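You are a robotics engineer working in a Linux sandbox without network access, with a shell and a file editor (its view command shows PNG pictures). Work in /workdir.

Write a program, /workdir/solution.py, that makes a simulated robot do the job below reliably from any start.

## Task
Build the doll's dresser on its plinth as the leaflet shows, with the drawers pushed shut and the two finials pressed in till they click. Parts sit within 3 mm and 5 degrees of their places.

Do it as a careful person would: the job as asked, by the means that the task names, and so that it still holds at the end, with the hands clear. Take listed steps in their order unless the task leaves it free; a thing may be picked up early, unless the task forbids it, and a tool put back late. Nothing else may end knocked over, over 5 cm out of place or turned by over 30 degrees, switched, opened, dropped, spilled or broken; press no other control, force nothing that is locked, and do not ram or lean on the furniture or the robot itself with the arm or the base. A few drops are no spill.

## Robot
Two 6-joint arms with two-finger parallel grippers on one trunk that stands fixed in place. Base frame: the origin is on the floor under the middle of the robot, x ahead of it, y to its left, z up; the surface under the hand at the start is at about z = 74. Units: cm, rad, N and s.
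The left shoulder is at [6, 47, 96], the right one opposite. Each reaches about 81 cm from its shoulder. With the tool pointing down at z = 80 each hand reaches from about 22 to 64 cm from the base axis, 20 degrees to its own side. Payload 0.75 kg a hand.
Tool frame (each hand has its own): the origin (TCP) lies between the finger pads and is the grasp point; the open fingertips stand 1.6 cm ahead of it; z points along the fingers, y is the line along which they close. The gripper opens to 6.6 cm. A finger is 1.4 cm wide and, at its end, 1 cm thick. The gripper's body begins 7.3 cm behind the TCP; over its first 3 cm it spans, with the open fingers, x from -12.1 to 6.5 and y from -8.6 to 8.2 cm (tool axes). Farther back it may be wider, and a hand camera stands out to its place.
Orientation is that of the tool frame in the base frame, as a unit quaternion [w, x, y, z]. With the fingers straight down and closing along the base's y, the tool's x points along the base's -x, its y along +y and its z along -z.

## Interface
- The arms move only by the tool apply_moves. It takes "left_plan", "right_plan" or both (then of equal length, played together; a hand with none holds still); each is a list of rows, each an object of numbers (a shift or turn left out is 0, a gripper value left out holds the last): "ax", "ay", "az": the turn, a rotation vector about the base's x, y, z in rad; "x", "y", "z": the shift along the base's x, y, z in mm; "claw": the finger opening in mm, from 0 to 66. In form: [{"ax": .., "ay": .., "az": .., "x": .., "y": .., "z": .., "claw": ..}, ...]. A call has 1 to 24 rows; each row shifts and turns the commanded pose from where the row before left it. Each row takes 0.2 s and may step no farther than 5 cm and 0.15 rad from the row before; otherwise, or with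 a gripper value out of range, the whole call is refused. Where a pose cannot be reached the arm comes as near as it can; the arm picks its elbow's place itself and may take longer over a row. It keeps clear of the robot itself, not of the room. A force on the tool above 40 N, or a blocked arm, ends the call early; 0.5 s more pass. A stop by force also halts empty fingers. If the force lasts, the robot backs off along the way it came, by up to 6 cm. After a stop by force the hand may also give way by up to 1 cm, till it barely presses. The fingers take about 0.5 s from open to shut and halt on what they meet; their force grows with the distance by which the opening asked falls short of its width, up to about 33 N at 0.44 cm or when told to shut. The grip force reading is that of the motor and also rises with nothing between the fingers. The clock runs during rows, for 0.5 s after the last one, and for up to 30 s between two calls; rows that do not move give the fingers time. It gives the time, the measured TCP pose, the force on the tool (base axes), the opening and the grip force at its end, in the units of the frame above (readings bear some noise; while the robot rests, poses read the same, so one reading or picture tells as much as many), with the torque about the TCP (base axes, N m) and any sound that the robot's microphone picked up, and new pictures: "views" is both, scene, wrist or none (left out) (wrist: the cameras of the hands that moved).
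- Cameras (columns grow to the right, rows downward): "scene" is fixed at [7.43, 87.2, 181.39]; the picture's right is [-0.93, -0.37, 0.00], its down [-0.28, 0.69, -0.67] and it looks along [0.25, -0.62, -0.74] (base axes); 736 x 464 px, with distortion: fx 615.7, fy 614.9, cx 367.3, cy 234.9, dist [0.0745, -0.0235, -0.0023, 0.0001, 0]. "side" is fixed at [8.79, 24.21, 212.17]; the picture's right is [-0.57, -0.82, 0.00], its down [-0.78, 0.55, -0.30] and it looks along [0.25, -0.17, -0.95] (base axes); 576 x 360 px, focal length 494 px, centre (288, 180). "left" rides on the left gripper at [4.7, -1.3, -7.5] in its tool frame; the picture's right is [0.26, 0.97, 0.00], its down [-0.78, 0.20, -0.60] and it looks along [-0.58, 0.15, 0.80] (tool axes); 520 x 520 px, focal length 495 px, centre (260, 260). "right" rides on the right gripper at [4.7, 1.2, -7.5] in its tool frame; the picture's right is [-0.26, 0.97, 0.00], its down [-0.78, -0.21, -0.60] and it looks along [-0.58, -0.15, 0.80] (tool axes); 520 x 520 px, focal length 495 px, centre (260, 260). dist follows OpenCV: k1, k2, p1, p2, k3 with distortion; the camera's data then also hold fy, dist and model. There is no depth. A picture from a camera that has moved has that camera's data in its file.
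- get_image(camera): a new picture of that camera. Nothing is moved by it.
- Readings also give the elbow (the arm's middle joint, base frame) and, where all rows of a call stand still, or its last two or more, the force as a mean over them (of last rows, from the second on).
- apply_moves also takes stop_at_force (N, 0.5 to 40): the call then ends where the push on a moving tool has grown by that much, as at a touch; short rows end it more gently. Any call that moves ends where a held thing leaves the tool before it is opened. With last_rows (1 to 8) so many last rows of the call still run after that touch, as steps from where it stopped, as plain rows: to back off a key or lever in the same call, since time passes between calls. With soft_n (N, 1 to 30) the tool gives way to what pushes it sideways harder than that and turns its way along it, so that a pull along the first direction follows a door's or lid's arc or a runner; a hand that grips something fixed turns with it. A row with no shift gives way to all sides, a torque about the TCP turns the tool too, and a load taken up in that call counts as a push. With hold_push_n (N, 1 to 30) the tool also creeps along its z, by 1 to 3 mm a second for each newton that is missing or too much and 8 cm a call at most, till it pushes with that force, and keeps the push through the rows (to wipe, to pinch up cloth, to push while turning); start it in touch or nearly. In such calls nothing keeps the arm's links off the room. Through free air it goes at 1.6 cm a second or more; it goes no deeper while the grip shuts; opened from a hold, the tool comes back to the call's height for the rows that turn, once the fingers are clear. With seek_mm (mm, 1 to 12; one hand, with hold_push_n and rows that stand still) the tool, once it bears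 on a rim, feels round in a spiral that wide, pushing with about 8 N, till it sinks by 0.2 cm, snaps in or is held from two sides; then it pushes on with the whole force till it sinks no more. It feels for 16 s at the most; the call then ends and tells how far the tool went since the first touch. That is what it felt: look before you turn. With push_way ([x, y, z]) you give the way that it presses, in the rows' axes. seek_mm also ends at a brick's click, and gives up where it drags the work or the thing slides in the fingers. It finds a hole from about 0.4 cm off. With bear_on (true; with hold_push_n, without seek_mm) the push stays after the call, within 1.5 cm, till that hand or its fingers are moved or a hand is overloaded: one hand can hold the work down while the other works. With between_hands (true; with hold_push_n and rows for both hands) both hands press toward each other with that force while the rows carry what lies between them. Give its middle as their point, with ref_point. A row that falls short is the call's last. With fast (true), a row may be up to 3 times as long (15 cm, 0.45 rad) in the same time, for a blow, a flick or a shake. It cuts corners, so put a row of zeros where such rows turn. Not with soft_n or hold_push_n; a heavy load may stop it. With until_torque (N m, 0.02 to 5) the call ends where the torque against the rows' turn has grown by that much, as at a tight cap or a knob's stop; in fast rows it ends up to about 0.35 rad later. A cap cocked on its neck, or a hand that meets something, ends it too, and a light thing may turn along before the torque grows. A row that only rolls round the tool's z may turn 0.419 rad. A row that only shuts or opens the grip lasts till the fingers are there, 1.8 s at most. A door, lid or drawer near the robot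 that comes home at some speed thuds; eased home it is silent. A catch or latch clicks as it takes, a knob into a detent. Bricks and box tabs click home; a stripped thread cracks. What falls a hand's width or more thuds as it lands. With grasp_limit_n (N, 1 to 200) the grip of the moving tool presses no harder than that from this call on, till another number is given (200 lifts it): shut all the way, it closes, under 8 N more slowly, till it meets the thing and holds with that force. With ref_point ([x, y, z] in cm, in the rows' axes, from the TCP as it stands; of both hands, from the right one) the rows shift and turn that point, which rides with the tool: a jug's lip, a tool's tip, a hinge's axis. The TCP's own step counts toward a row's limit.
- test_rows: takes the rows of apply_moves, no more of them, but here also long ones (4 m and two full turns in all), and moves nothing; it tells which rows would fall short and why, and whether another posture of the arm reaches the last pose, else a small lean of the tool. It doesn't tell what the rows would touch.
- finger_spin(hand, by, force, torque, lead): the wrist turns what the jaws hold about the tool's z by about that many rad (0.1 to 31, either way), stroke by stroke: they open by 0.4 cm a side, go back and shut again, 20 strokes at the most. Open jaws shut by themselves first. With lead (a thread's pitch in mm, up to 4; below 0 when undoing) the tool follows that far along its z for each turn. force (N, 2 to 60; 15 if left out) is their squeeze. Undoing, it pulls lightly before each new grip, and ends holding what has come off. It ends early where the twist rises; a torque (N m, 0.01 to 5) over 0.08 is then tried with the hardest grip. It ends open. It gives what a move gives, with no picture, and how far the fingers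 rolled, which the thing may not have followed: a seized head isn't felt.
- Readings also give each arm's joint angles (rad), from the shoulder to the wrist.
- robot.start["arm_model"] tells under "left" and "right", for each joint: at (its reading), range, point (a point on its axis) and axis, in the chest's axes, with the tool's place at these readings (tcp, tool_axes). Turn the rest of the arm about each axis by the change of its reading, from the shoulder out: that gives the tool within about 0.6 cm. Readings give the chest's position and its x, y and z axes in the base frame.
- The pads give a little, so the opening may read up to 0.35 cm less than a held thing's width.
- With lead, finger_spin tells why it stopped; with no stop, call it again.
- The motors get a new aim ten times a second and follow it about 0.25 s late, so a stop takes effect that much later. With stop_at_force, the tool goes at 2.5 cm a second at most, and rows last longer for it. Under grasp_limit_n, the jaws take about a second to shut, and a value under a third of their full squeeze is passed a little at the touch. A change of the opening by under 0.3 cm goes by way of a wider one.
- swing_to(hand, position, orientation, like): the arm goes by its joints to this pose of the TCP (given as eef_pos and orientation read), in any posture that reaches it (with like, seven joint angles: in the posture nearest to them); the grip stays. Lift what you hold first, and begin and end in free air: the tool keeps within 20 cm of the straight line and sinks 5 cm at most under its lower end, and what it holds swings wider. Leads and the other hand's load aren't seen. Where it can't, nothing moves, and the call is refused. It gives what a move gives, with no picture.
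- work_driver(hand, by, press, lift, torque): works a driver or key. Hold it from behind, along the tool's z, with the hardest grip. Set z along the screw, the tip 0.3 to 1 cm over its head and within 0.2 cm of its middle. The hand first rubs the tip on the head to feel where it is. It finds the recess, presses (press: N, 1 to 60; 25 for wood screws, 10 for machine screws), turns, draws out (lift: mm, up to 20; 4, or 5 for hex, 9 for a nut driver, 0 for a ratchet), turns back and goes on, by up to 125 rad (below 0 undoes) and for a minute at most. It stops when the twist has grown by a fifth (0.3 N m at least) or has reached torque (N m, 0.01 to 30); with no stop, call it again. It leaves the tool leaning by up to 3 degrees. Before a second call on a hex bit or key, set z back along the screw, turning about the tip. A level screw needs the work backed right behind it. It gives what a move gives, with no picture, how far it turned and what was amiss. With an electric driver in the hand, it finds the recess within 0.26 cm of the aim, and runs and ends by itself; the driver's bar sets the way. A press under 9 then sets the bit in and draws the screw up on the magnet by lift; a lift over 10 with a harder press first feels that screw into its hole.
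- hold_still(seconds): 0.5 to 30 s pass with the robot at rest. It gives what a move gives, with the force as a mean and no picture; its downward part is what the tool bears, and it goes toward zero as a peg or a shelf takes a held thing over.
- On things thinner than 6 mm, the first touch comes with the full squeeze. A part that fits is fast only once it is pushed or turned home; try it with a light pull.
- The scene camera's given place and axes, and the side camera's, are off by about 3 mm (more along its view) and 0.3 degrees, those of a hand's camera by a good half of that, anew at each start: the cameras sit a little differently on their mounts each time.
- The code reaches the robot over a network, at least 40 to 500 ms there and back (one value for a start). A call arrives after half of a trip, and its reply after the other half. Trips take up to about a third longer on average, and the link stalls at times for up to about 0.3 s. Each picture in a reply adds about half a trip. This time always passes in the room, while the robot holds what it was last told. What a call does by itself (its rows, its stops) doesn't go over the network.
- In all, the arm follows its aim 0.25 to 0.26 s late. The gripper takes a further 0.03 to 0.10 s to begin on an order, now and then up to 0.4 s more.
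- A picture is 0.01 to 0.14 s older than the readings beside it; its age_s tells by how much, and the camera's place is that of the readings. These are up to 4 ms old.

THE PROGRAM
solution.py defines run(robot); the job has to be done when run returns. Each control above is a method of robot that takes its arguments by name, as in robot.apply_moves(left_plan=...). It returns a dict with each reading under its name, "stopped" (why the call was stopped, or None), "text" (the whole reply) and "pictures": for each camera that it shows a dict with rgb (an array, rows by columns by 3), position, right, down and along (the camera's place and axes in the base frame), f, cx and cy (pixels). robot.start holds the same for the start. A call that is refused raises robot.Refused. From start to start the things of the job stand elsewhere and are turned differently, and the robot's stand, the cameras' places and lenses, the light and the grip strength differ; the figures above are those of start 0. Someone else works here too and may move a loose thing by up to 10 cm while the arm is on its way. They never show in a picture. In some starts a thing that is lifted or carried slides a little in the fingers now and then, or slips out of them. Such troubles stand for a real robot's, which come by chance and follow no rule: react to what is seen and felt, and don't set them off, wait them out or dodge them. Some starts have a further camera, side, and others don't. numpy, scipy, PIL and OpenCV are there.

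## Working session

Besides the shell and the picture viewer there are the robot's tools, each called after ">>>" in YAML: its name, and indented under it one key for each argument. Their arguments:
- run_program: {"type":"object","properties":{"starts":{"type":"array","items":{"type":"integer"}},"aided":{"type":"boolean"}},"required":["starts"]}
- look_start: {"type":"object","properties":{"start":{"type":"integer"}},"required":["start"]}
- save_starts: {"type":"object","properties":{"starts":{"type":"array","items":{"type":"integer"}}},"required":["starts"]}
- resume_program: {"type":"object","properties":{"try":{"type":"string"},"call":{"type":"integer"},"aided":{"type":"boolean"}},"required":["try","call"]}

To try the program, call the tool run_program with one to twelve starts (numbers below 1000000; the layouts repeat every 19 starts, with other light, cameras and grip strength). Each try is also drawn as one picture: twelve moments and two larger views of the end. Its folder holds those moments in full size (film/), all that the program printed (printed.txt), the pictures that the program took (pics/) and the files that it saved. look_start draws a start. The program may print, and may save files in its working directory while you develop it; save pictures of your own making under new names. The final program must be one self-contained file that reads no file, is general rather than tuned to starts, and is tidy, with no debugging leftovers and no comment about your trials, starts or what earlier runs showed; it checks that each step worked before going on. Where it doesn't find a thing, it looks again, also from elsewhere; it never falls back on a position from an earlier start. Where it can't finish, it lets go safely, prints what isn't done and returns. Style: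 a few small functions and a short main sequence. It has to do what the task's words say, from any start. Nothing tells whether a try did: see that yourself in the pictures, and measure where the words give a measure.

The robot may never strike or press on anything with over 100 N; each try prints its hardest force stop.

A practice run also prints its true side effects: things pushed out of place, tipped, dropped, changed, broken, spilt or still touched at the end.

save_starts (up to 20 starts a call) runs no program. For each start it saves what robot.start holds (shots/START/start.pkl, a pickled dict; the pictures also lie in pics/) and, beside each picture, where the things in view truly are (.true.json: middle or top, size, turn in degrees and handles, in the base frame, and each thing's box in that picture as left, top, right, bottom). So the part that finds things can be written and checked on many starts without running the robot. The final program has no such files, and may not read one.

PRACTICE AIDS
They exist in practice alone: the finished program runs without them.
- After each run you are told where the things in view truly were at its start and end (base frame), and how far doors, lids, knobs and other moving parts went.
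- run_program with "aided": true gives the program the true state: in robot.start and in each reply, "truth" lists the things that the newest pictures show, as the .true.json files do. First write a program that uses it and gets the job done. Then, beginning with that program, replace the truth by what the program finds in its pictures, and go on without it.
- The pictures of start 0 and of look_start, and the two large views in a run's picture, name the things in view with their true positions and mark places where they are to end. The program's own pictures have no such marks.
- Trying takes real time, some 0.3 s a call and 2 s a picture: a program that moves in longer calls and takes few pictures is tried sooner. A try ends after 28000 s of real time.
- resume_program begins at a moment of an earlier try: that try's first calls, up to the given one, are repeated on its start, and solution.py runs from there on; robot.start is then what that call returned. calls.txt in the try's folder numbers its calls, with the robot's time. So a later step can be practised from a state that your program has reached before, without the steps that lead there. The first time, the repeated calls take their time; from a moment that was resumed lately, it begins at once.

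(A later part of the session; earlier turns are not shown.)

```bash
cd /workdir && cat src/c_things.py src/d_arm.py
```

```text
# ---------------------------------------------------------------- things and steps

IN_PLACE = spread(.07, .07, .05, .015, .015, .012)
IN_HOLDER = spread(.12, .12, .03, .02, .015, .02)
ON_MAT = spread(.5, .5, .04, .015, .015, .12)
LET_GO = spread(.2, .2, .2, .04, .04, .04)
GRIPPED = spread(.2, .06, .2, .02, .06, .02)
ASKEW = spread(.6, .3, .6, .15, .15, .15)


class Thing:
    """Its pose is in the kit's frame or, while an arm holds it, in that tool's.
    Before each look it is believed to be at home, with the covariance doubt."""

    def __init__(self, name, at, doubt=None, holder=None):
        self.name, self.goal, self.width, self.redness = name, None, None, 0
        self.edges_in_view = self.edges_found = 0
        self.expect(at, doubt, holder)

    def expect(self, at, doubt, holder=None):
        self.pose, self.home, self.doubt, self.holder = at, at, doubt, holder

    @property
    def shape(self):
        return SHAPES[self.name]

    @property
    def where(self):
        return self.holder.where @ self.pose if self.holder else self.pose

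    @property
    def enough_edges(self):
        return min(20, 2.7 * norm(self.shape.high - self.shape.low))

    @property
    def seen(self):
        return self.edges_found > max(.6 * self.enough_edges, .45 * self.edges_in_view)

    @property
    def clearly_seen(self):
        return self.edges_found > max(self.enough_edges, .62 * self.edges_in_view)

    @property
    def missed(self):
        return self.edges_in_view > 1.5 * self.enough_edges and self.edges_found < .35 * self.edges_in_view

    @property
    def merit(self):
        return 3 * self.edges_found - self.edges_in_view

    def fits_better_than(self, other):
        shares = [thing.edges_found / (thing.edges_in_view + 4) for thing in (self, other)]
        return self.merit > other.merit + self.enough_edges / 2 and shares[0] > shares[1]

    def overlaps(self, other):
        points = place(inv(other.where) @ self.where, self.shape.points)
        return ((points > other.shape.low - .1) & (points < other.shape.high + .1)).all(1).mean() > .3

    def twists(self):
        return np.kron(np.eye(2), self.holder.where[:3, :3] if self.holder else np.eye(3))

    def from_home(self):
        return step_to(self.home, self.pose)

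    def nudge(self, step):
        self.pose = moved(self.pose, step)


HOLDERS = [("plinth", 0, 0, .7), ("drawer shelf", -3.5, -18.2, 1.1), ("worktop", 5.2, -18.2, 1.3),
           ("back panel", 6.8, 25.5, 8.5), ("cornice", -11, -18.2, 1.3),
           *[("cupboard side", -16.35, y, 4.6) for y in (12.5, 17.2, 21.9)],
           *[("rack side", -16.6, y, 5.1) for y in (27, 31.5)],
           *[("plate shelf", x, y, 1.1) for x, y in ((-17.5, -18.2), (.9, 21.5))],
           *[("finial", x, -30.8, 1.8) for x in (.5, 4.45)]]
DRAWERS = ["red drawer", "blue drawer"]
KIT = collections.Counter([name for name, *_ in HOLDERS] + 2 * DRAWERS)

# A part goes in along `way` and meets its mates at each gate, a distance before its goal.
# The fingers let go `short` of the goal; a fingertip can push it home at `spot` on the part.
Step = collections.namedtuple("Step", "name goal way mates gates spot force short", defaults=(3, 0))
STEPS = [
    *[Step("cupboard side", shift(-.35, y, 4.9), -Z, "plinth", [.9], (.8, 0, 3.5)) for y in POSTS],
    Step("drawer shelf", shift(-.35, 0, 4.92), X, "cupboard side", [4.5, 2.25], (-2.25, 1.2, 0), 0, 1.3),
    Step("worktop", shift(0, 0, 8.9), -Z, "cupboard side", [.9], (0, 0, .5)),
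    Step("back panel", shift(2.235, 0, 8.9), -Z, "worktop", [9, 4.8, 1], (0, 0, 8.5), 2),
    *[Step(name, shift(-.95, y, z), X, "cupboard side", [4.55], (-2.85, 0, 0), 0, 1.8)
      for name, z in (("red drawer", 2.93), ("blue drawer", 6.75)) for y in (-3.1, 3.1)],
    *[Step("rack side", shift(.8, y, 13.4), -Z, "worktop", [.9], (0, 0, 4.9)) for y in POSTS[::2]],
    *[Step("plate shelf", shift(.8, 0, z), X, "rack side", [2.4, 1.2], (-1.2, 0, 0), 0) for z in (12.15, 14.95)],
    Step("cornice", shift(.8, 0, 17.9), -Z, "rack side", [.9], (0, 0, .5)),
    *[Step("finial", shift(.8, y, 19.1), -Z, "cornice", [.9], (0, 0, 1.6), 8) for y in (-4, 4)],
]

# ---------------------------------------------------------------- arms

UPPER_ARM, FOREARM, HAND = np.array([5.955, 0, 30]), 30, 19.98
JOINT_RANGE = np.array([(-2.9, -1.7, .45, -2.9, .25, -2.9), (2.9, 1.22, 2.75, 2.9, 1.95, 2.9)])
JOINT_STOPS = JOINT_RANGE + np.outer((-1, 1), (.1, .025, .1, .1, .1, .1))
STIFFNESS = np.array([5000, 26500, 22000, 1000, 4300, 900])
SAG_BY_LEVER = np.array([0, 1.85, 1.5, 9, 5.5, 0]) * 1e-4
FRICTION = np.array([5.3, 3.3, 4, 1.3, 1.2, 3.6]) * 1e-3
DRIFT = spread(.004, .006, .006, .012, .012, .012, .1, .1, .1)
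OPEN = 6.6


class Arm:
    """error: what to add to the six joint readings and to the shoulder's place to get the true ones.
    order: the joint angles last asked for, from which the soft joints rest off by sag, friction and trim.
    trim: what is learnt from the misses, in a lasting part and one for the present posture."""

    def __init__(self, robot, name, kit):
        start, self.robot, self.name, self.kit = robot.start, robot, name, kit
        self.sign = -1 if name == "left" else 1
        self.base = inv(kit) @ shift(*start["chest position"]) @ shift(6, -47 * self.sign)
        self.error = self.home = np.zeros(9)
        self.doubt = spread(.015, .015, .02, .05, .05, .05, .6, .6, .6)
        self.order, self.trim = None, np.zeros((2, 6))
        self.read(start)
        mount = inv(kit @ self.where) @ camera_pose(start["pictures"][name])
        self.camera = Thing("camera", mount, spread(.15, .15, .2, .003, .003, .003), self)

    def read(self, reply):
        """Takes in the coarse joint readings, refined by the finer one of the tool's place."""
        coarse = np.delete(reply[self.name + "_joint angles"], 2)
        axes, places, T = self.chain(coarse)
        off = place(inv(self.kit), reply[self.name + "_eef_pos"]) + self.error[6:] - T[:3, 3]
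        self.reading = coarse + np.linalg.pinv(np.cross(axes, T[:3, 3] - places).T) @ off
        self.opening = reply[self.name + "_opening"]
        self.where = self.tool(self.angles)

    @property
    def calibrated(self):
        return self.camera.pose is not self.camera.home

    @property
    def angles(self):
        return self.reading + self.error[:6]

    def chain(self, q):
        """The axes and places of the six joints at the angles q, and the tool's pose."""
        R, at = self.base[:3, :3], self.base[:3, 3] + self.error[6:] + np.zeros(np.shape(q)[:-1] + (3,))
        axes, places = [], []
        links = (0 * Z, UPPER_ARM, FOREARM * Z, 0 * Z, 0 * Z, HAND * Z)
        for j, (axis, link) in enumerate(zip((self.sign * Z, Y, Y, self.sign * Z, Y, self.sign * Z), links)):
            R = R @ rotation(axis, q[..., j])
            axes.append(R @ axis)
            places.append(at)
            at = at + R @ link
        return np.stack(axes, -2), np.stack(places, -2), pose(at, R)

    def tool(self, q):
        return self.chain(q)[2]

    def solve(self, T):
        """The joint angles that bring the tool to T; not numbers where there are none."""
        T = inv(shift(*self.error[6:]) @ self.base) @ T
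        x, y, z = np.moveaxis(T[..., :3, 3] - HAND * T[..., :3, 2], -1, 0)
        upper, kink = norm(UPPER_ARM), np.arctan2(UPPER_ARM[0], UPPER_ARM[2])
        bend = np.arccos(np.clip((x * x + y * y + z * z - upper ** 2 - FOREARM ** 2) / (2 * upper * FOREARM), -1, 1))
        waist = np.arctan2(y, x)
        lean = np.arctan2(np.hypot(x, y), z) - np.arctan2(FOREARM * np.sin(bend), upper + FOREARM * np.cos(bend))
        W = rotation(Y, -lean - bend) @ rotation(Z, -waist) @ T[..., :3, :3]
        q = np.stack([self.sign * waist, lean - kink, bend + kink, self.sign * np.arctan2(W[..., 1, 2], W[..., 0, 2]),
                      np.arccos(np.clip(W[..., 2, 2], -1, 1)), self.sign * np.arctan2(W[..., 2, 1], -W[..., 2, 0])], -1)
        return np.where(((q > JOINT_STOPS[0]) & (q < JOINT_STOPS[1])).all(-1, keepdims=True), q, np.nan)

    def twists(self):
        """How the tool shifts and turns with each of the nine errors."""
        axes, places, T = self.chain(self.angles)
        return np.c_[np.c_[np.cross(axes, T[:3, 3] - places), axes].T, np.eye(6, 3)]

    def from_home(self):
        return self.error - self.home

    def nudge(self, step):
        self.error = self.error + step
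        self.where = self.tool(self.angles)

    def parts(self):
        """What the cameras may see of this hand."""
        fingers = [Thing((name, side), shift(y=side * self.opening / 2), holder=self)
                   for name in ("fingertip", "finger") for side in (-1, 1)]
        return fingers + [Thing("hand", np.eye(4), holder=self)]

    def sag(self, q):
        """How far the arm's weight turns each joint from its order."""
        axes, places, T = self.chain(q)
        hand = T[..., None, :3, :] @ (-.8, 0, -10, 1) - places
        forearm, upper_arm = [(places[..., [j], :] - places) * (np.arange(6) < j)[:, None] for j in (3, 2)]
        return SAG_BY_LEVER * (np.cross(1.1 * hand + forearm + upper_arm, -Z) * axes).sum(-1)

    def at_ease(self):
        """The order under which the joints stay where they are and push nowhere."""
        return self.reading - self.sag(self.angles) - self.trim.sum(0)

    def get_in_step(self):
        """Makes the standing order known again, as it is not at the start or after a stop."""
        if self.order is None:
            order = self.at_ease()
            T = self.kit @ shift(*-self.error[6:]) @ self.tool(order)
            try:
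                self.read(self.robot.swing_to(
                    hand=self.name, position=T[:3, 3].tolist(), like=np.insert(order, 2, 0).tolist(),
                    orientation=np.roll(Rotation.from_matrix(T[:3, :3]).as_quat(), 1).tolist()))
                self.order = order
            except self.robot.Refused:
                self.order = self.reading

    def rows(self, orders):
        """The rows of apply_moves that lead from the standing order through these."""
        poses, rows = self.kit @ self.tool(np.vstack([self.order, orders])), []
        for A, B in zip(poses, poses[1:]):
            step = step_to(A, B)
            count = int(max(norm(step[:3]) / 4.9, norm(step[3:]) / .145)) + 1
            row = step * (10, 10, 10, 1, 1, 1) / count
            rows += [dict(zip(("x", "y", "z", "ax", "ay", "az"), row.tolist()))] * count
        return rows

    def send(self, orders, opening=None, wait=1):
        """Fingers that are to close do so at once, fingers that are to open only at the end."""
        self.get_in_step()
        rows = self.rows(orders) + [{"x": 0}] * wait
        if opening is not None:
            first = 0 if opening < self.opening else len(rows) - wait - 1
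            rows[first:] = [dict(row, claw=10 * opening) for row in rows[first:]]
        for part in np.array_split(rows, (len(rows) + 23) // 24):
            before, self.order = self.reading, None
            reply = self.robot.apply_moves(**{self.name + "_plan": list(part)})
            self.read(reply)
            self.doubt = self.doubt + DRIFT * norm((self.reading - before) * (1, 1, 1, .5, .5, .5))
            if reply["stopped"] or "out of reach" in reply["text"]:
                raise Mishap(f"the {self.name} arm stopped: {reply['stopped'] or 'out of reach'}")
        self.order = orders[-1]
        return reply

    def follow(self, path, force=None, opening=None):
        """Moves through true joint angles, a row each, leading each joint by its friction.
        With a force, it ends pushing so; without, it is in free air and learns its trim."""
        path, rows = np.vstack([self.angles, path]), np.arange(len(path))
        heading = np.clip((path[np.minimum(rows + 3, len(rows))] - path[np.maximum(rows - 4, 0)]) / .002, -1, 1)
        sag = self.sag(path[1:])
        self.trim[1] *= np.exp(-norm(path[-1] - path[0]) / .4)
        orders = path[1:] - self.error[:6] - sag - self.trim.sum(0) + (FRICTION + .4 * abs(sag)) * heading
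        if force is not None:
            orders += (rows[:, None] + 1) / len(rows) * (force @ self.twists()[:3, :6]) / STIFFNESS
        reply = self.send(orders, opening)
        if force is None:
            miss = np.clip(self.angles - path[-1], -.012, .012)
            self.trim = self.trim + [.1 * miss * (abs(heading[-1]) == 1), .4 * miss]
        return reply

    def line(self, pace, T, *onward):
        """The joint path of a straight move to T, in rows of about pace, and of a row to each onward pose."""
        step = step_to(self.where, T)
        count = int(max(norm(step[:3]), 12 * norm(step[3:])) / pace) + 2
        path = self.solve(np.array([moved(self.where, step * share) for share in eased(count)] + [*onward]))
        if not (abs(np.diff(np.vstack([self.angles, path]), axis=0)) < .5).all():
            raise Mishap(f"the {self.name} arm cannot go straight there")
        return path

    def go(self, T):
        self.follow(self.line(.7, T))

    def slide(self, T, force=0 * Z):
        """Moves slowly and straight while in touch with something."""
        return self.follow(self.line(.3, T), force)

    def run_up(self, T, way, within, opening=None):
        """Comes to T along way, and again till the readings show the tool on that line."""
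        for attempt in range(5):
            self.follow(self.line(.5, *[shift(*-way * back) @ T for back in (.65, .45, .25, .1, 0)]), opening=opening)
            miss, opening = step_to(self.where, T), None
            if norm(np.r_[np.cross(miss[:3], way), 4 * miss[3:]]) < within * (1 + attempt / 5):
                return

    def grip(self, opening):
        self.send([self.at_ease()], opening, wait=4)


def eased(count):
    share = np.arange(1, count + 1) / count
    return share - np.sin(2 * np.pi * share) / (2 * np.pi) * .5
```

```bash
cd /workdir && cat src/e_vision.py src/f_cell.py
```

```text
# ---------------------------------------------------------------- seeing

Drawing = collections.namedtuple("Drawing", "near face colours normals owners hidden")
Edges = collections.namedtuple("Edges", "owner point normal tints contrast clarity width")
HUE_FIRST = np.eye(3) - .6 / 3


def camera_pose(picture):
    axes = Rotation.from_matrix(np.array([picture[k] for k in ("right", "down", "along")]).T)
    return pose(picture["position"], axes.as_matrix())


class View:
    """A picture without distortion, and the camera (a Thing) that took it."""

    def __init__(self, picture, camera):
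        self.rgb, self.camera, self.f = picture["rgb"], camera, picture["f"]
        self.centre = np.array([picture["cx"], picture["cy"]]) - .5
        if "dist" in picture:
            lens = [np.array([(self.f, 0, self.centre[0]), (0, fy, self.centre[1]), (0, 0, 1)])
                    for fy in (picture["fy"], self.f)]
            self.rgb = cv2.undistort(self.rgb, lens[0], np.array(picture["dist"]), None, lens[1])
        self.size = np.array(self.rgb.shape[1::-1])

    def halved(self):
        rgb = cv2.resize(self.rgb, None, fx=.5, fy=.5, interpolation=cv2.INTER_AREA)
        return View(dict(rgb=rgb, f=self.f / 2, **dict(zip(("cx", "cy"), (self.centre + .5) / 2))), self.camera)

    def pixels(self, local):
        return local[..., :2] / local[..., 2:] * self.f + self.centre

    def project(self, points):
        return self.pixels(place(inv(self.camera.where), points))

    def on_plane(self, pixel, height):
        """Where the ray through a pixel meets a level plane."""
        C = self.camera.where
        ray = C[:3, :3] @ np.append((pixel - self.centre) / self.f, 1)
        return C[:3, 3] + ray * (height - C[2, 3]) / ray[2]


def before_lens(corners, nearest=1.5):
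    if corners[:, 2].min() > nearest:
        return corners
    kept = []
    for a, b in zip(corners, np.roll(corners, -1, 0)):
        kept += [a] if a[2] > nearest else []
        kept += [a + (b - a) * (nearest - a[2]) / (b[2] - a[2])] if (a[2] > nearest) != (b[2] > nearest) else []
    return np.reshape(kept, (-1, 3))


def draw(view, things):
    """Which face each pixel should show (0: none), its inverse depth, and where the robot is in the way."""
    near, face = np.zeros(view.size[::-1], np.float32), np.zeros(view.size[::-1], np.int32)
    u, v = [((np.arange(n) - c) / view.f).astype(np.float32) for n, c in zip(view.size, view.centre)]
    colours, facing, owners = [np.full((1, 3), np.nan)], [np.zeros((1, 3))], [-1]
    for index, thing in enumerate(things):
        shape, M = thing.shape, inv(view.camera.where) @ thing.where
        normals, first = shape.normals @ M[:3, :3].T, len(owners)
        offsets = (normals * place(M, shape.anchors)).sum(1)
        colours.append(shape.colours * (.6 + .4 * shape.normals @ thing.where[2, :3]).clip(.35)[:, None])
        facing.append(normals)
        owners += [index] * len(normals)
        corners = place(M, shape.starts)
        if (corners[:, :2] > corners[:, 2:] * (u[-1], v[-1])).all(0).any() or \
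                (corners[:, :2] < corners[:, 2:] * (u[0], v[0])).all(0).any():
            continue
        for i in np.flatnonzero(offsets < -1e-6):
            rings = [view.pixels(r) for r in (before_lens(place(M, r)) for r in shape.rings[i]) if len(r) > 2]
            if not rings:
                continue
            (x0, y0), (x1, y1) = np.clip([rings[0].min(0), rings[0].max(0) + 2], 0, view.size).astype(int)
            if x1 > x0 and y1 > y0:
                outline = [np.round((r - (x0, y0)) * 16).astype(np.int32) for r in rings]
                inside = cv2.fillPoly(np.zeros((y1 - y0, x1 - x0), np.uint8), outline, 1, shift=4)
                a, b, c = (normals[i] / offsets[i]).astype(np.float32)
                plane = a * u[x0:x1] + (b * v[y0:y1, None] + c)
                front = (inside > 0) & (plane > near[y0:y1, x0:x1])
                near[y0:y1, x0:x1][front], face[y0:y1, x0:x1][front] = plane[front], first + i
    owners = np.array(owners)
    robot = np.array([is_robot(thing) for thing in things] + [False])[owners][face]
    hidden = cv2.dilate(robot.astype(np.uint8), np.ones((11, 11))) > 0
    return Drawing(near, face, np.vstack(colours), np.vstack(facing), owners, hidden)


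def is_robot(thing):
    return thing.holder is not None and thing.doubt is None


def tint(rgb):
    """Colour without brightness, as two numbers."""
    r, g, b = np.moveaxis(np.log(np.float32(rgb) + 12), -1, 0)
    return np.stack([r - g, (r + g) / 2 - b], -1)


def edge_samples(view, shape, M):
    """Points along the edges of a shape that stands at M before the camera, about 5 pixels apart,
    with the number of the edge that each lies on."""
    ends = [view.pixels(np.maximum(place(M, end), (-np.inf, -np.inf, 5))) for end in (shape.starts, shape.ends)]
    counts = np.clip(norm(ends[1] - ends[0], axis=1) / 5 + .6, 0, 150).astype(int)
    edge = np.repeat(np.arange(len(counts)), counts)
    share = (np.arange(len(edge)) - np.repeat(np.cumsum(counts) - counts, counts) + .5) / counts[edge]
    return shape.starts[edge] + share[:, None] * (shape.ends - shape.starts)[edge], edge


def visible_edges(view, things):
    """Points on the things' edges that the view should show, with the colours on their two sides.
    Inside corners are left out, as shadows blur them."""
    drawing, found = draw(view, things), []
    for index, thing in enumerate(things):
        if is_robot(thing) or thing.name == "table":
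            continue
        shape, M = thing.shape, inv(view.camera.where) @ thing.where
        points, edge = edge_samples(view, shape, M)
        local = place(M, points)
        at = view.pixels(np.maximum(local, (-np.inf, -np.inf, 1)))
        keep = (local[:, 2] > 2) & (at > 5).all(1) & (at < view.size - 6).all(1)
        points, edge, local, at = points[keep], edge[keep], local[keep], at[keep]
        along = unit(shape.ends - shape.starts)[edge] @ M[:3, :3].T
        normal = unit(view.pixels(local + .01 * along) - at)[:, ::-1] * (-1, 1)
        far_in, inner, outer, far_out = [tuple(np.round(at + d * normal).astype(int).T[::-1])
                                         for d in (-2.5, -1.5, 1.5, 2.7)]
        own, beyond = shape.face_of[edge] + np.argmax(drawing.owners == index), drawing.face[outer]
        keep = (drawing.face[far_in] == own) & (drawing.face[inner] == own) & ~drawing.hidden[inner]
        keep &= (beyond != own) & (beyond == drawing.face[far_out]) & (drawing.near[outer] * (local[:, 2] - .25) < 1)
        parallel = (drawing.normals[own] * drawing.normals[beyond]).sum(1) > .8
        keep &= ~parallel | (drawing.near[outer] * (local[:, 2] + .4) < 1) \
            | (norm(unit(drawing.colours[own]) - unit(drawing.colours[beyond]), axis=1) > .03)
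        rays = np.c_[(np.transpose(far_out[::-1]) - view.centre) / view.f, np.ones(len(own))]
        proud = ((rays - drawing.near[far_out][:, None] * local) * drawing.normals[own]).sum(1)
        keep &= proud < 1e-5 + .1 * parallel * drawing.near[far_out]
        found.append([a[keep] for a in (np.full(len(edge), index), points, at, normal, np.c_[own, beyond])])
    owner, points, at, normals, faces = map(np.concatenate, zip(*found))
    across = at[:, None, None] + np.multiply.outer((-1, 1), np.arange(3, 20))[..., None] * normals[:, None, None]
    across = np.clip(np.round(across).astype(int), 0, view.size - 1)
    widths = 3 + np.cumprod(drawing.face[across[..., 1], across[..., 0]] == faces[..., None], 2).sum(2).min(1)
    rays = unit(np.c_[(at - view.centre) / view.f, np.ones(len(at))])
    glancing = (drawing.normals[faces] * rays[:, None]).sum(2, keepdims=True) > -.15
    sides = np.where(glancing, np.nan, drawing.colours[faces])
    cast = (tint(view.rgb[::4, ::4]) - tint(drawing.colours)[drawing.face[::4, ::4]])[~drawing.hidden[::4, ::4]]
    tints = tint(sides) + np.nanmedian(np.vstack([cast, (0, 0)]), axis=0).clip(-.15, .15)
    contrast = np.nan_to_num(np.log((sides[:, 1] + 12) / (sides[:, 0] + 12))) @ HUE_FIRST
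    hued = norm(tints[:, 0] - tints[:, 1], axis=1) > .2
    clarity = np.where(hued, 1, np.clip(2 * norm(contrast, axis=1), .12, .6))
    return Edges(owner, points, normals, tints, contrast, clarity, np.where(hued, np.inf, widths))


def edge_points(things, edges):
    poses = np.array([thing.where for thing in things])[edges.owner]
    return (poses[:, :3, :3] @ edges.point[..., None])[..., 0] + poses[:, :3, 3]


def match(view, things, edges, radius):
    """For each edge point the best fitting edge of the picture within radius pixels, and its strength."""
    if not len(edges.owner):
        return np.zeros((0, 2)), np.zeros(0)
    at, steps = view.project(edge_points(things, edges)), np.arange(-radius - 2.5, radius + 2.51, .5)
    grid = np.float32(at[:, None] + steps[:, None] * edges.normal[:, None])
    smooth = cv2.GaussianBlur(np.float32(view.rgb), (0, 0), max(.7, radius / 10))
    colours = cv2.remap(smooth, grid, None, cv2.INTER_LINEAR, borderMode=cv2.BORDER_REPLICATE)
    change = (colours[:, 2:] - colours[:, :-2])[:, 3:-3]
    likeness = (unit(change / (colours[:, 4:-4] + 12) @ HUE_FIRST) * unit(edges.contrast)[:, None]).sum(2)
    clarity = edges.clarity[:, None]
    strength = norm(change, axis=2) * (clarity * np.maximum(likeness, 0) ** 2 + .3 * (1 - clarity))
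    tints = tint(colours)
    leeway = .07 + .2 * np.square(edges.tints).sum(2)
    off_colour = sum(np.nan_to_num(np.square(side - edges.tints[:, [k]]).sum(2) / leeway[:, [k]])
                     for k, side in enumerate((tints[:, :-10], tints[:, 10:])))
    before, here, after, offsets = strength[:, :-2], strength[:, 1:-1], strength[:, 2:], steps[5:-5]
    trust = np.maximum(np.exp(-off_colour), .1) * np.clip((here - 2) / 20, 0, 1.5)
    merit = ((here >= before) & (here > after)) * trust * np.exp(-(offsets / radius) ** 2)
    best = np.arange(len(at)), merit.argmax(1)
    between = .25 * (before - after)[best] / np.minimum((before + after - 2 * here)[best], -1e-6)
    offset = offsets[best[1]] + np.clip(between, -.5, .5)
    return at + offset[:, None] * edges.normal, (merit[best] > 0) * (edges.width >= radius) * np.minimum(trust[best], 1)


def misses_and_slopes(view, things, edges, targets, free):
    """How far in pixels each edge point lies off its match, and how that changes with each free number."""
    points, C = edge_points(things, edges), view.camera.where
    local = place(inv(C), points)
    miss = ((targets - view.pixels(local)) * edges.normal).sum(1)
    slope = np.c_[edges.normal, -(edges.normal * local[:, :2]).sum(1) / local[:, 2]] * view.f / local[:, 2:] @ C[:3, :3].T
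    columns = []
    for body in free:
        carries = np.array([body in (thing, thing.holder) for thing in things], float)[edges.owner]
        carries -= body in (view.camera, view.camera.holder)
        columns.append(carries[:, None] * np.c_[slope, np.cross(points - body.where[:3, 3], slope)] @ body.twists())
    return miss, np.hstack(columns)


def fit(views, things, free, rounds=((14, 9), (6, 4), (3,))):
    """Moves the free arms, cameras and things, within their doubts, till their edges lie on the pictures'.
    Gives the doubts that remain."""
    prior, cuts = block_diag(*[inv(body.doubt) for body in free]), np.cumsum([len(body.doubt) for body in free])
    for radii in rounds:
        outlines = [visible_edges(view, things) for view in views]
        for radius in radii:
            matches = [match(view, things, edges, radius) for view, edges in zip(views, outlines)]
            for _ in range(3):
                weight, pull = prior.copy(), -prior @ np.concatenate([body.from_home() for body in free])
                tally = np.zeros((2, len(things)))
                for view, edges, (targets, strength) in zip(views, outlines, matches):
                    miss, slopes = misses_and_slopes(view, things, edges, targets, free)
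                    weighted = slopes.T * (strength / (1 + (miss / (radius / 5)) ** 2) / max(2, radius / 3) ** 2)
                    weight, pull = weight + weighted @ slopes, pull + weighted @ miss
                    hits = (abs(miss) < 1.3) & (strength > .05)
                    tally += [np.bincount(edges.owner, edges.clarity * counted, len(things)) for counted in (1, hits)]
                for body, step in zip(free, np.split(np.linalg.solve(weight, pull), cuts)):
                    body.nudge(step)
    for thing, counts in zip(things, tally.T):
        thing.edges_in_view, thing.edges_found = counts
    doubts = inv(weight)
    return [doubts[end - len(body.doubt):end, end - len(body.doubt):end] for body, end in zip(free, cuts)]


def rough_aim(view, things, body):
    """The step of body, which carries the camera, that best lays a blurred drawing on the picture."""
    def detail(rgb):
        small = np.log(cv2.resize(rgb.astype(np.float32), None, fx=.5, fy=.5, interpolation=cv2.INTER_AREA) + 20)
        return cv2.GaussianBlur(small, (0, 0), .8) - cv2.GaussianBlur(small, (0, 0), 4)

    half, C = view.halved(), view.camera.where
    drawing = draw(half, things)
    riding = np.array([thing.holder is body for thing in things] + [False])[drawing.owners][drawing.face]
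    usable = cv2.erode(np.uint8(~(drawing.hidden | riding))[::2, ::2], np.ones((5, 5)))[..., None]
    expected = detail(np.nan_to_num(drawing.colours, nan=150)[drawing.face]) * usable
    actual = cv2.copyMakeBorder(detail(half.rgb) * usable, *[20] * 4, cv2.BORDER_CONSTANT)
    twists, ahead = body.twists(), C[:3, 3] + 30 * C[:3, 2] - body.where[:3, 3]
    slide = C[:3, :2].T @ (twists[:3] + np.cross(twists[3:].T, ahead).T) * -view.f / 4 / 30
    slopes = np.vstack([slide, np.degrees(C[:3, 2] @ twists[3:])])
    doubt = slopes @ body.doubt @ slopes.T + np.eye(3) * .3
    shifts, options = np.moveaxis(np.mgrid[-20:21, -20:21][::-1], 0, -1), []
    for roll in np.linspace(-2.4, 2.4, 9) * np.sqrt(doubt[2, 2]):
        rolled = cv2.warpAffine(expected, cv2.getRotationMatrix2D(tuple(half.centre / 2), roll, 1), expected.shape[1::-1])
        change = np.dstack([shifts, np.full(shifts.shape[:2], roll)])
        merit = cv2.matchTemplate(actual, rolled, cv2.TM_CCORR) * np.exp(-(change @ inv(doubt) * change).sum(2) / 80)
        options.append((merit.max(), *change.reshape(-1, 3)[merit.argmax()]))
    return body.doubt @ slopes.T @ inv(doubt) @ max(options)[1:]


# ---------------------------------------------------------------- finding things

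RESTS = [turn(X, a) for a in (0, 180, 90, -90)] + [turn(Y, a) for a in (90, -90)]


def resting_poses(shape, yaw_step):
    """The ways in which a part can lie on the mat, at the origin."""
    for rest in RESTS:
        corners = place(rest, shape.starts)
        height = -corners[:, 2].min()
        foot = np.ptp(corners[corners[:, 2] < .05 - height], axis=0)
        if foot[:2].max() > height and (foot[:2].min() > height or np.ptp(corners[:, 2]) < 1.5):
            yield from (shift(z=height) @ turn(Z, yaw) @ rest for yaw in range(0, 360, yaw_step))


def on_mat(point, margin=0):
    return (abs(point[..., :2] - (-6, 0)) < np.add((15, 34), margin)).all()


class Misfit:
    """Where a view shows other colours than the known things should give, and what would explain that."""

    def __init__(self, view, things):
        self.view = view.halved()
        self.drawing = draw(self.view, things)
        self.actual, expected = tint(self.view.rgb), tint(self.drawing.colours)[self.drawing.face]
        self.usable = (self.drawing.face > 0) & ~self.drawing.hidden
        for name in ("mat", "table"):
            ground = self.usable & np.isin(self.drawing.owners[self.drawing.face], [i for i, t in enumerate(things) if t.name == name])
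            if ground.sum() > 2000:
                expected[ground] += np.median((self.actual - expected)[ground], axis=0).clip(-.25, .25)
        self.error = np.where(self.usable, np.minimum(np.square(self.actual - expected).sum(2), .25), 0)

    def spots(self):
        """The middles of the patches on or near the mat that are not explained, the largest first."""
        patches = cv2.morphologyEx(np.uint8(self.error > .06), cv2.MORPH_OPEN, np.ones((4, 4)))
        _, _, stats, middles = cv2.connectedComponentsWithStats(patches)
        return [middles[i] for i in np.argsort(-stats[1:, 4]) + 1
                if stats[i, 4] > 40 and on_mat(self.view.on_plane(middles[i], 0), (2, 12))]

    def best_near(self, name, T, reach):
        """How much a part explains at best when slid from T by up to reach pixels, and its pose then."""
        drawing = draw(self.view, [Thing(name, T)])
        shown = np.uint8((drawing.face > 0) & ((drawing.near > .9 * self.drawing.near) | self.drawing.hidden))
        x, y, width, height = cv2.boundingRect(shown)
        if not width:
            return 0, T
        tints, gain = np.round(tint(drawing.colours)[drawing.face[y:y + height, x:x + width]] * 3), 0
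        shown, window = shown[y:y + height, x:x + width] > 0, np.s_[y:y + height + 2 * reach, x:x + width + 2 * reach]
        for kind in np.unique(tints[shown], axis=0):
            mask = shown & (tints == kind).all(2)
            colour = tint(drawing.colours)[drawing.face[y:y + height, x:x + width][mask]].mean(0)
            after = np.minimum(np.square(self.actual - colour).sum(2) * .5, .25) * self.usable
            gain = gain + cv2.matchTemplate(np.pad(np.float32(self.error - after), reach)[window], np.float32(mask), cv2.TM_CCORR)
        pixel = self.view.project(T[:3, 3]) + np.array(np.unravel_index(gain.argmax(), gain.shape))[::-1] - reach
        return gain.max(), pose(self.view.on_plane(pixel, T[2, 3]), T[:3, :3])


def find_kit(picture):
    """The kit's frame in the robot's, from the green mat and what is fixed on it, or None."""
    given, height = camera_pose(picture), 76.5
    view = View(picture, Thing("camera", given))
    grid = np.moveaxis(np.mgrid[0:110:.5, -80:80:.5, height:height + 1][..., 0], 0, -1)
    from_above = cv2.remap(view.rgb, np.float32(view.project(grid)), None, cv2.INTER_LINEAR)
    redness, yellowness = np.moveaxis(tint(from_above), -1, 0)
    green = np.float32((redness < -.12) & (yellowness > -.12) & (from_above[..., 1] > 35))
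    outline, options = np.moveaxis(np.mgrid[-42:42:.5, -42:42:.5, 0:1][..., 0], 0, -1), []
    for yaw in range(-45, 46):
        beyond = (abs(place(shift(6) @ turn(Z, -yaw), outline.reshape(-1, 3))[:, :2]) - (15, 34)).max(1)
        fits = cv2.matchTemplate(green, np.float32((beyond < 0) - 1. * ((beyond > 0) & (beyond < 3))).reshape(168, 168), cv2.TM_CCORR)
        options.append((fits.max(), yaw, *np.unravel_index(fits.argmax(), fits.shape)))
    _, yaw, row, column = max(options)
    view.camera.expect(inv(shift(*grid[row + 84, column + 84]) @ turn(Z, yaw)) @ given, spread(2, 2, 2, .01, .01, .03))
    things = [Thing(name, np.eye(4)) for name in ("mat", "table")] + [Thing(name, shift(*at)) for name, *at in HOLDERS]
    fit([view], things, [view.camera], ((8, 6), (4, 3), (3,)))
    kit = given @ inv(view.camera.pose)
    if sum(thing.edges_found - .4 * thing.edges_in_view for thing in things) > 0:
        return pose(kit[:3, 3], rotation(Z, np.arctan2(kit[1, 0], kit[0, 0])))


class Cell:
    """The arms and all that is known to be around them."""

    def __init__(self, robot, kit):
        self.robot, self.setbacks, self.views = robot, 0, []
        self.arms = [Arm(robot, name, kit) for name in ("left", "right")]
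        self.fixtures = [Thing(name, np.eye(4)) for name in ("mat", "table")]
        self.keep_off = [Thing("platform", inv(kit)), Thing("leaflet", shift(11, 0, -1.8) @ turn(Y, 30))]
        self.parts = [Thing(name, shift(*at), IN_HOLDER) for name, *at in HOLDERS]
        self.parts[0].goal, self.parts[0].doubt = self.parts[0].pose, IN_PLACE

    @property
    def lost(self):
        return sorted(KIT - collections.Counter(part.name for part in self.parts))

    @property
    def held(self):
        return [part for part in self.parts if part.holder]

    @property
    def open_steps(self):
        return [step for step in STEPS if not self.built(step)]

    def built(self, step):
        return next((part for part in self.parts if np.array_equal(part.goal, step.goal)), None)

    def other(self, arm):
        return self.arms[arm is self.arms[0]]

    def load(self, arm):
        return next((part for part in self.parts if part.holder is arm), None)

    def scenery(self, but=None):
        return self.fixtures + [part for part in self.parts if part is not but] + [p for arm in self.arms for p in arm.parts()]

    def obstacles(self, but=None):
        return self.fixtures + self.keep_off + [part for part in self.parts if part is not but and not part.holder]

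    def photo(self, arm):
        return View(self.robot.get_image(camera=arm.name)["pictures"][arm.name], arm.camera)

    def look(self, *arms):
        """Corrects the arms and the parts by new pictures of these arms' cameras."""
        self.study([self.photo(arm) for arm in arms])

    def study(self, views):
        self.views = views
        for view in views:
            view.camera.holder.nudge(rough_aim(view, self.scenery(), view.camera.holder))
        for arm, doubt in zip(self.arms, fit(views, self.scenery(), self.arms + self.parts)):
            arm.home, arm.doubt = arm.error, doubt + .02 * DRIFT
        for view in views:
            self.tell_colours(view)

    def tell_colours(self, view):
        """Names each loose drawer by the colour that its front has shown so far."""
        things, (redness, yellowness) = self.scenery(), np.moveaxis(tint(view.rgb), -1, 0)
        drawing, votes = draw(view, things), np.int8(redness > .55) - (yellowness < -.3)
        for index, part in enumerate(things):
            if part.name in DRAWERS and part.goal is None and part.seen:
                front = np.flatnonzero(drawing.owners == index)[:6]
                part.redness += votes[np.isin(drawing.face, front) & ~drawing.hidden].sum()
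                part.name = DRAWERS[int(part.redness < 0)] if abs(part.redness) > 20 else part.name

    def calibrate(self, view):
        """Finds how a hand's camera sits on its mount, by the fingertips in its picture."""
        fingers = view.camera.holder.parts()
        fingers[0].doubt = fingers[1].doubt = IN_PLACE
        view.camera.doubt, = fit([view], fingers, [view.camera], ((16, 10), (6, 4), (3,)))

    def fitting(self, views, candidates, but=None):
        """Those candidates whose edges can be laid on the pictures', the best first."""
        for part in candidates:
            fit(views, self.scenery(but) + [part], [part], ((10, 6), (4, 3)))
        return sorted([part for part in candidates if part.clearly_seen], key=lambda part: -part.merit)

    def resting_at(self, view, spot, height):
        """Where a point lies that is seen at a spot and is so high above the dresser, the mat or the table."""
        for part in sorted([part for part in self.parts if part.goal is not None], key=lambda part: -part.goal[2, 3]):
            at = view.on_plane(spot, part.goal[2, 3] + part.shape.high[2] + height)
            if part.shape.high[2] < 1 and (abs(at - part.goal[:3, 3]) < part.shape.high)[:2].all():
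                return at
        at = view.on_plane(spot, height)
        return at if on_mat(at) else view.on_plane(spot, height - 1.8)

    def identify(self, view, misfit, spot):
        """The lost part that explains a spot of the picture, in its holder, in the dresser or lying anyhow."""
        berths = [(name, shift(*at)) for name, *at in HOLDERS] + [(step.name, step.goal) for step in STEPS]
        for upright in (True, False):
            options = [(*misfit.best_near(name, T, 1), name) for name, T in berths if name in self.lost]
            for name in self.lost:
                for T in [T for T in resting_poses(SHAPES[name], 20) if (T[2, 2] > .9) == upright]:
                    T = pose(self.resting_at(misfit.view, spot, T[2, 3]), T[:3, :3])
                    options.append((*misfit.best_near(name, T, 20), name))
            options.sort(key=lambda option: -option[0])
            candidates = [Thing(name, T, ON_MAT) for gain, T, name in options[:5] if gain > 5]
            found = [(misfit.best_near(part.name, part.pose, 1)[0], part) for part in self.fitting([view], candidates)
                     if not any(part.overlaps(known) for known in self.parts)]
            gain, part = max(found, key=lambda pair: pair[0], default=(0, None))
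            if gain > 5:
                return part

    def search(self, view):
        """Looks in one picture for the lost parts."""
        tried = []
        while self.lost and len(tried) < 6:
            misfit = Misfit(view, self.scenery())
            spots = [spot for spot in misfit.spots() if all(norm(spot - old) > 12 for old in tried)]
            if not spots:
                return
            tried.append(spots[0])
            part = self.identify(view, misfit, spots[0])
            if part:
                part.home = part.pose
                self.parts.append(part)
                self.tell_colours(view)

    def seek(self, parts):
        """Takes parts for lost, and looks for them in the last pictures."""
        self.parts = [part for part in self.parts if part not in parts]
        for view in self.views if parts else ():
            self.search(view)
```

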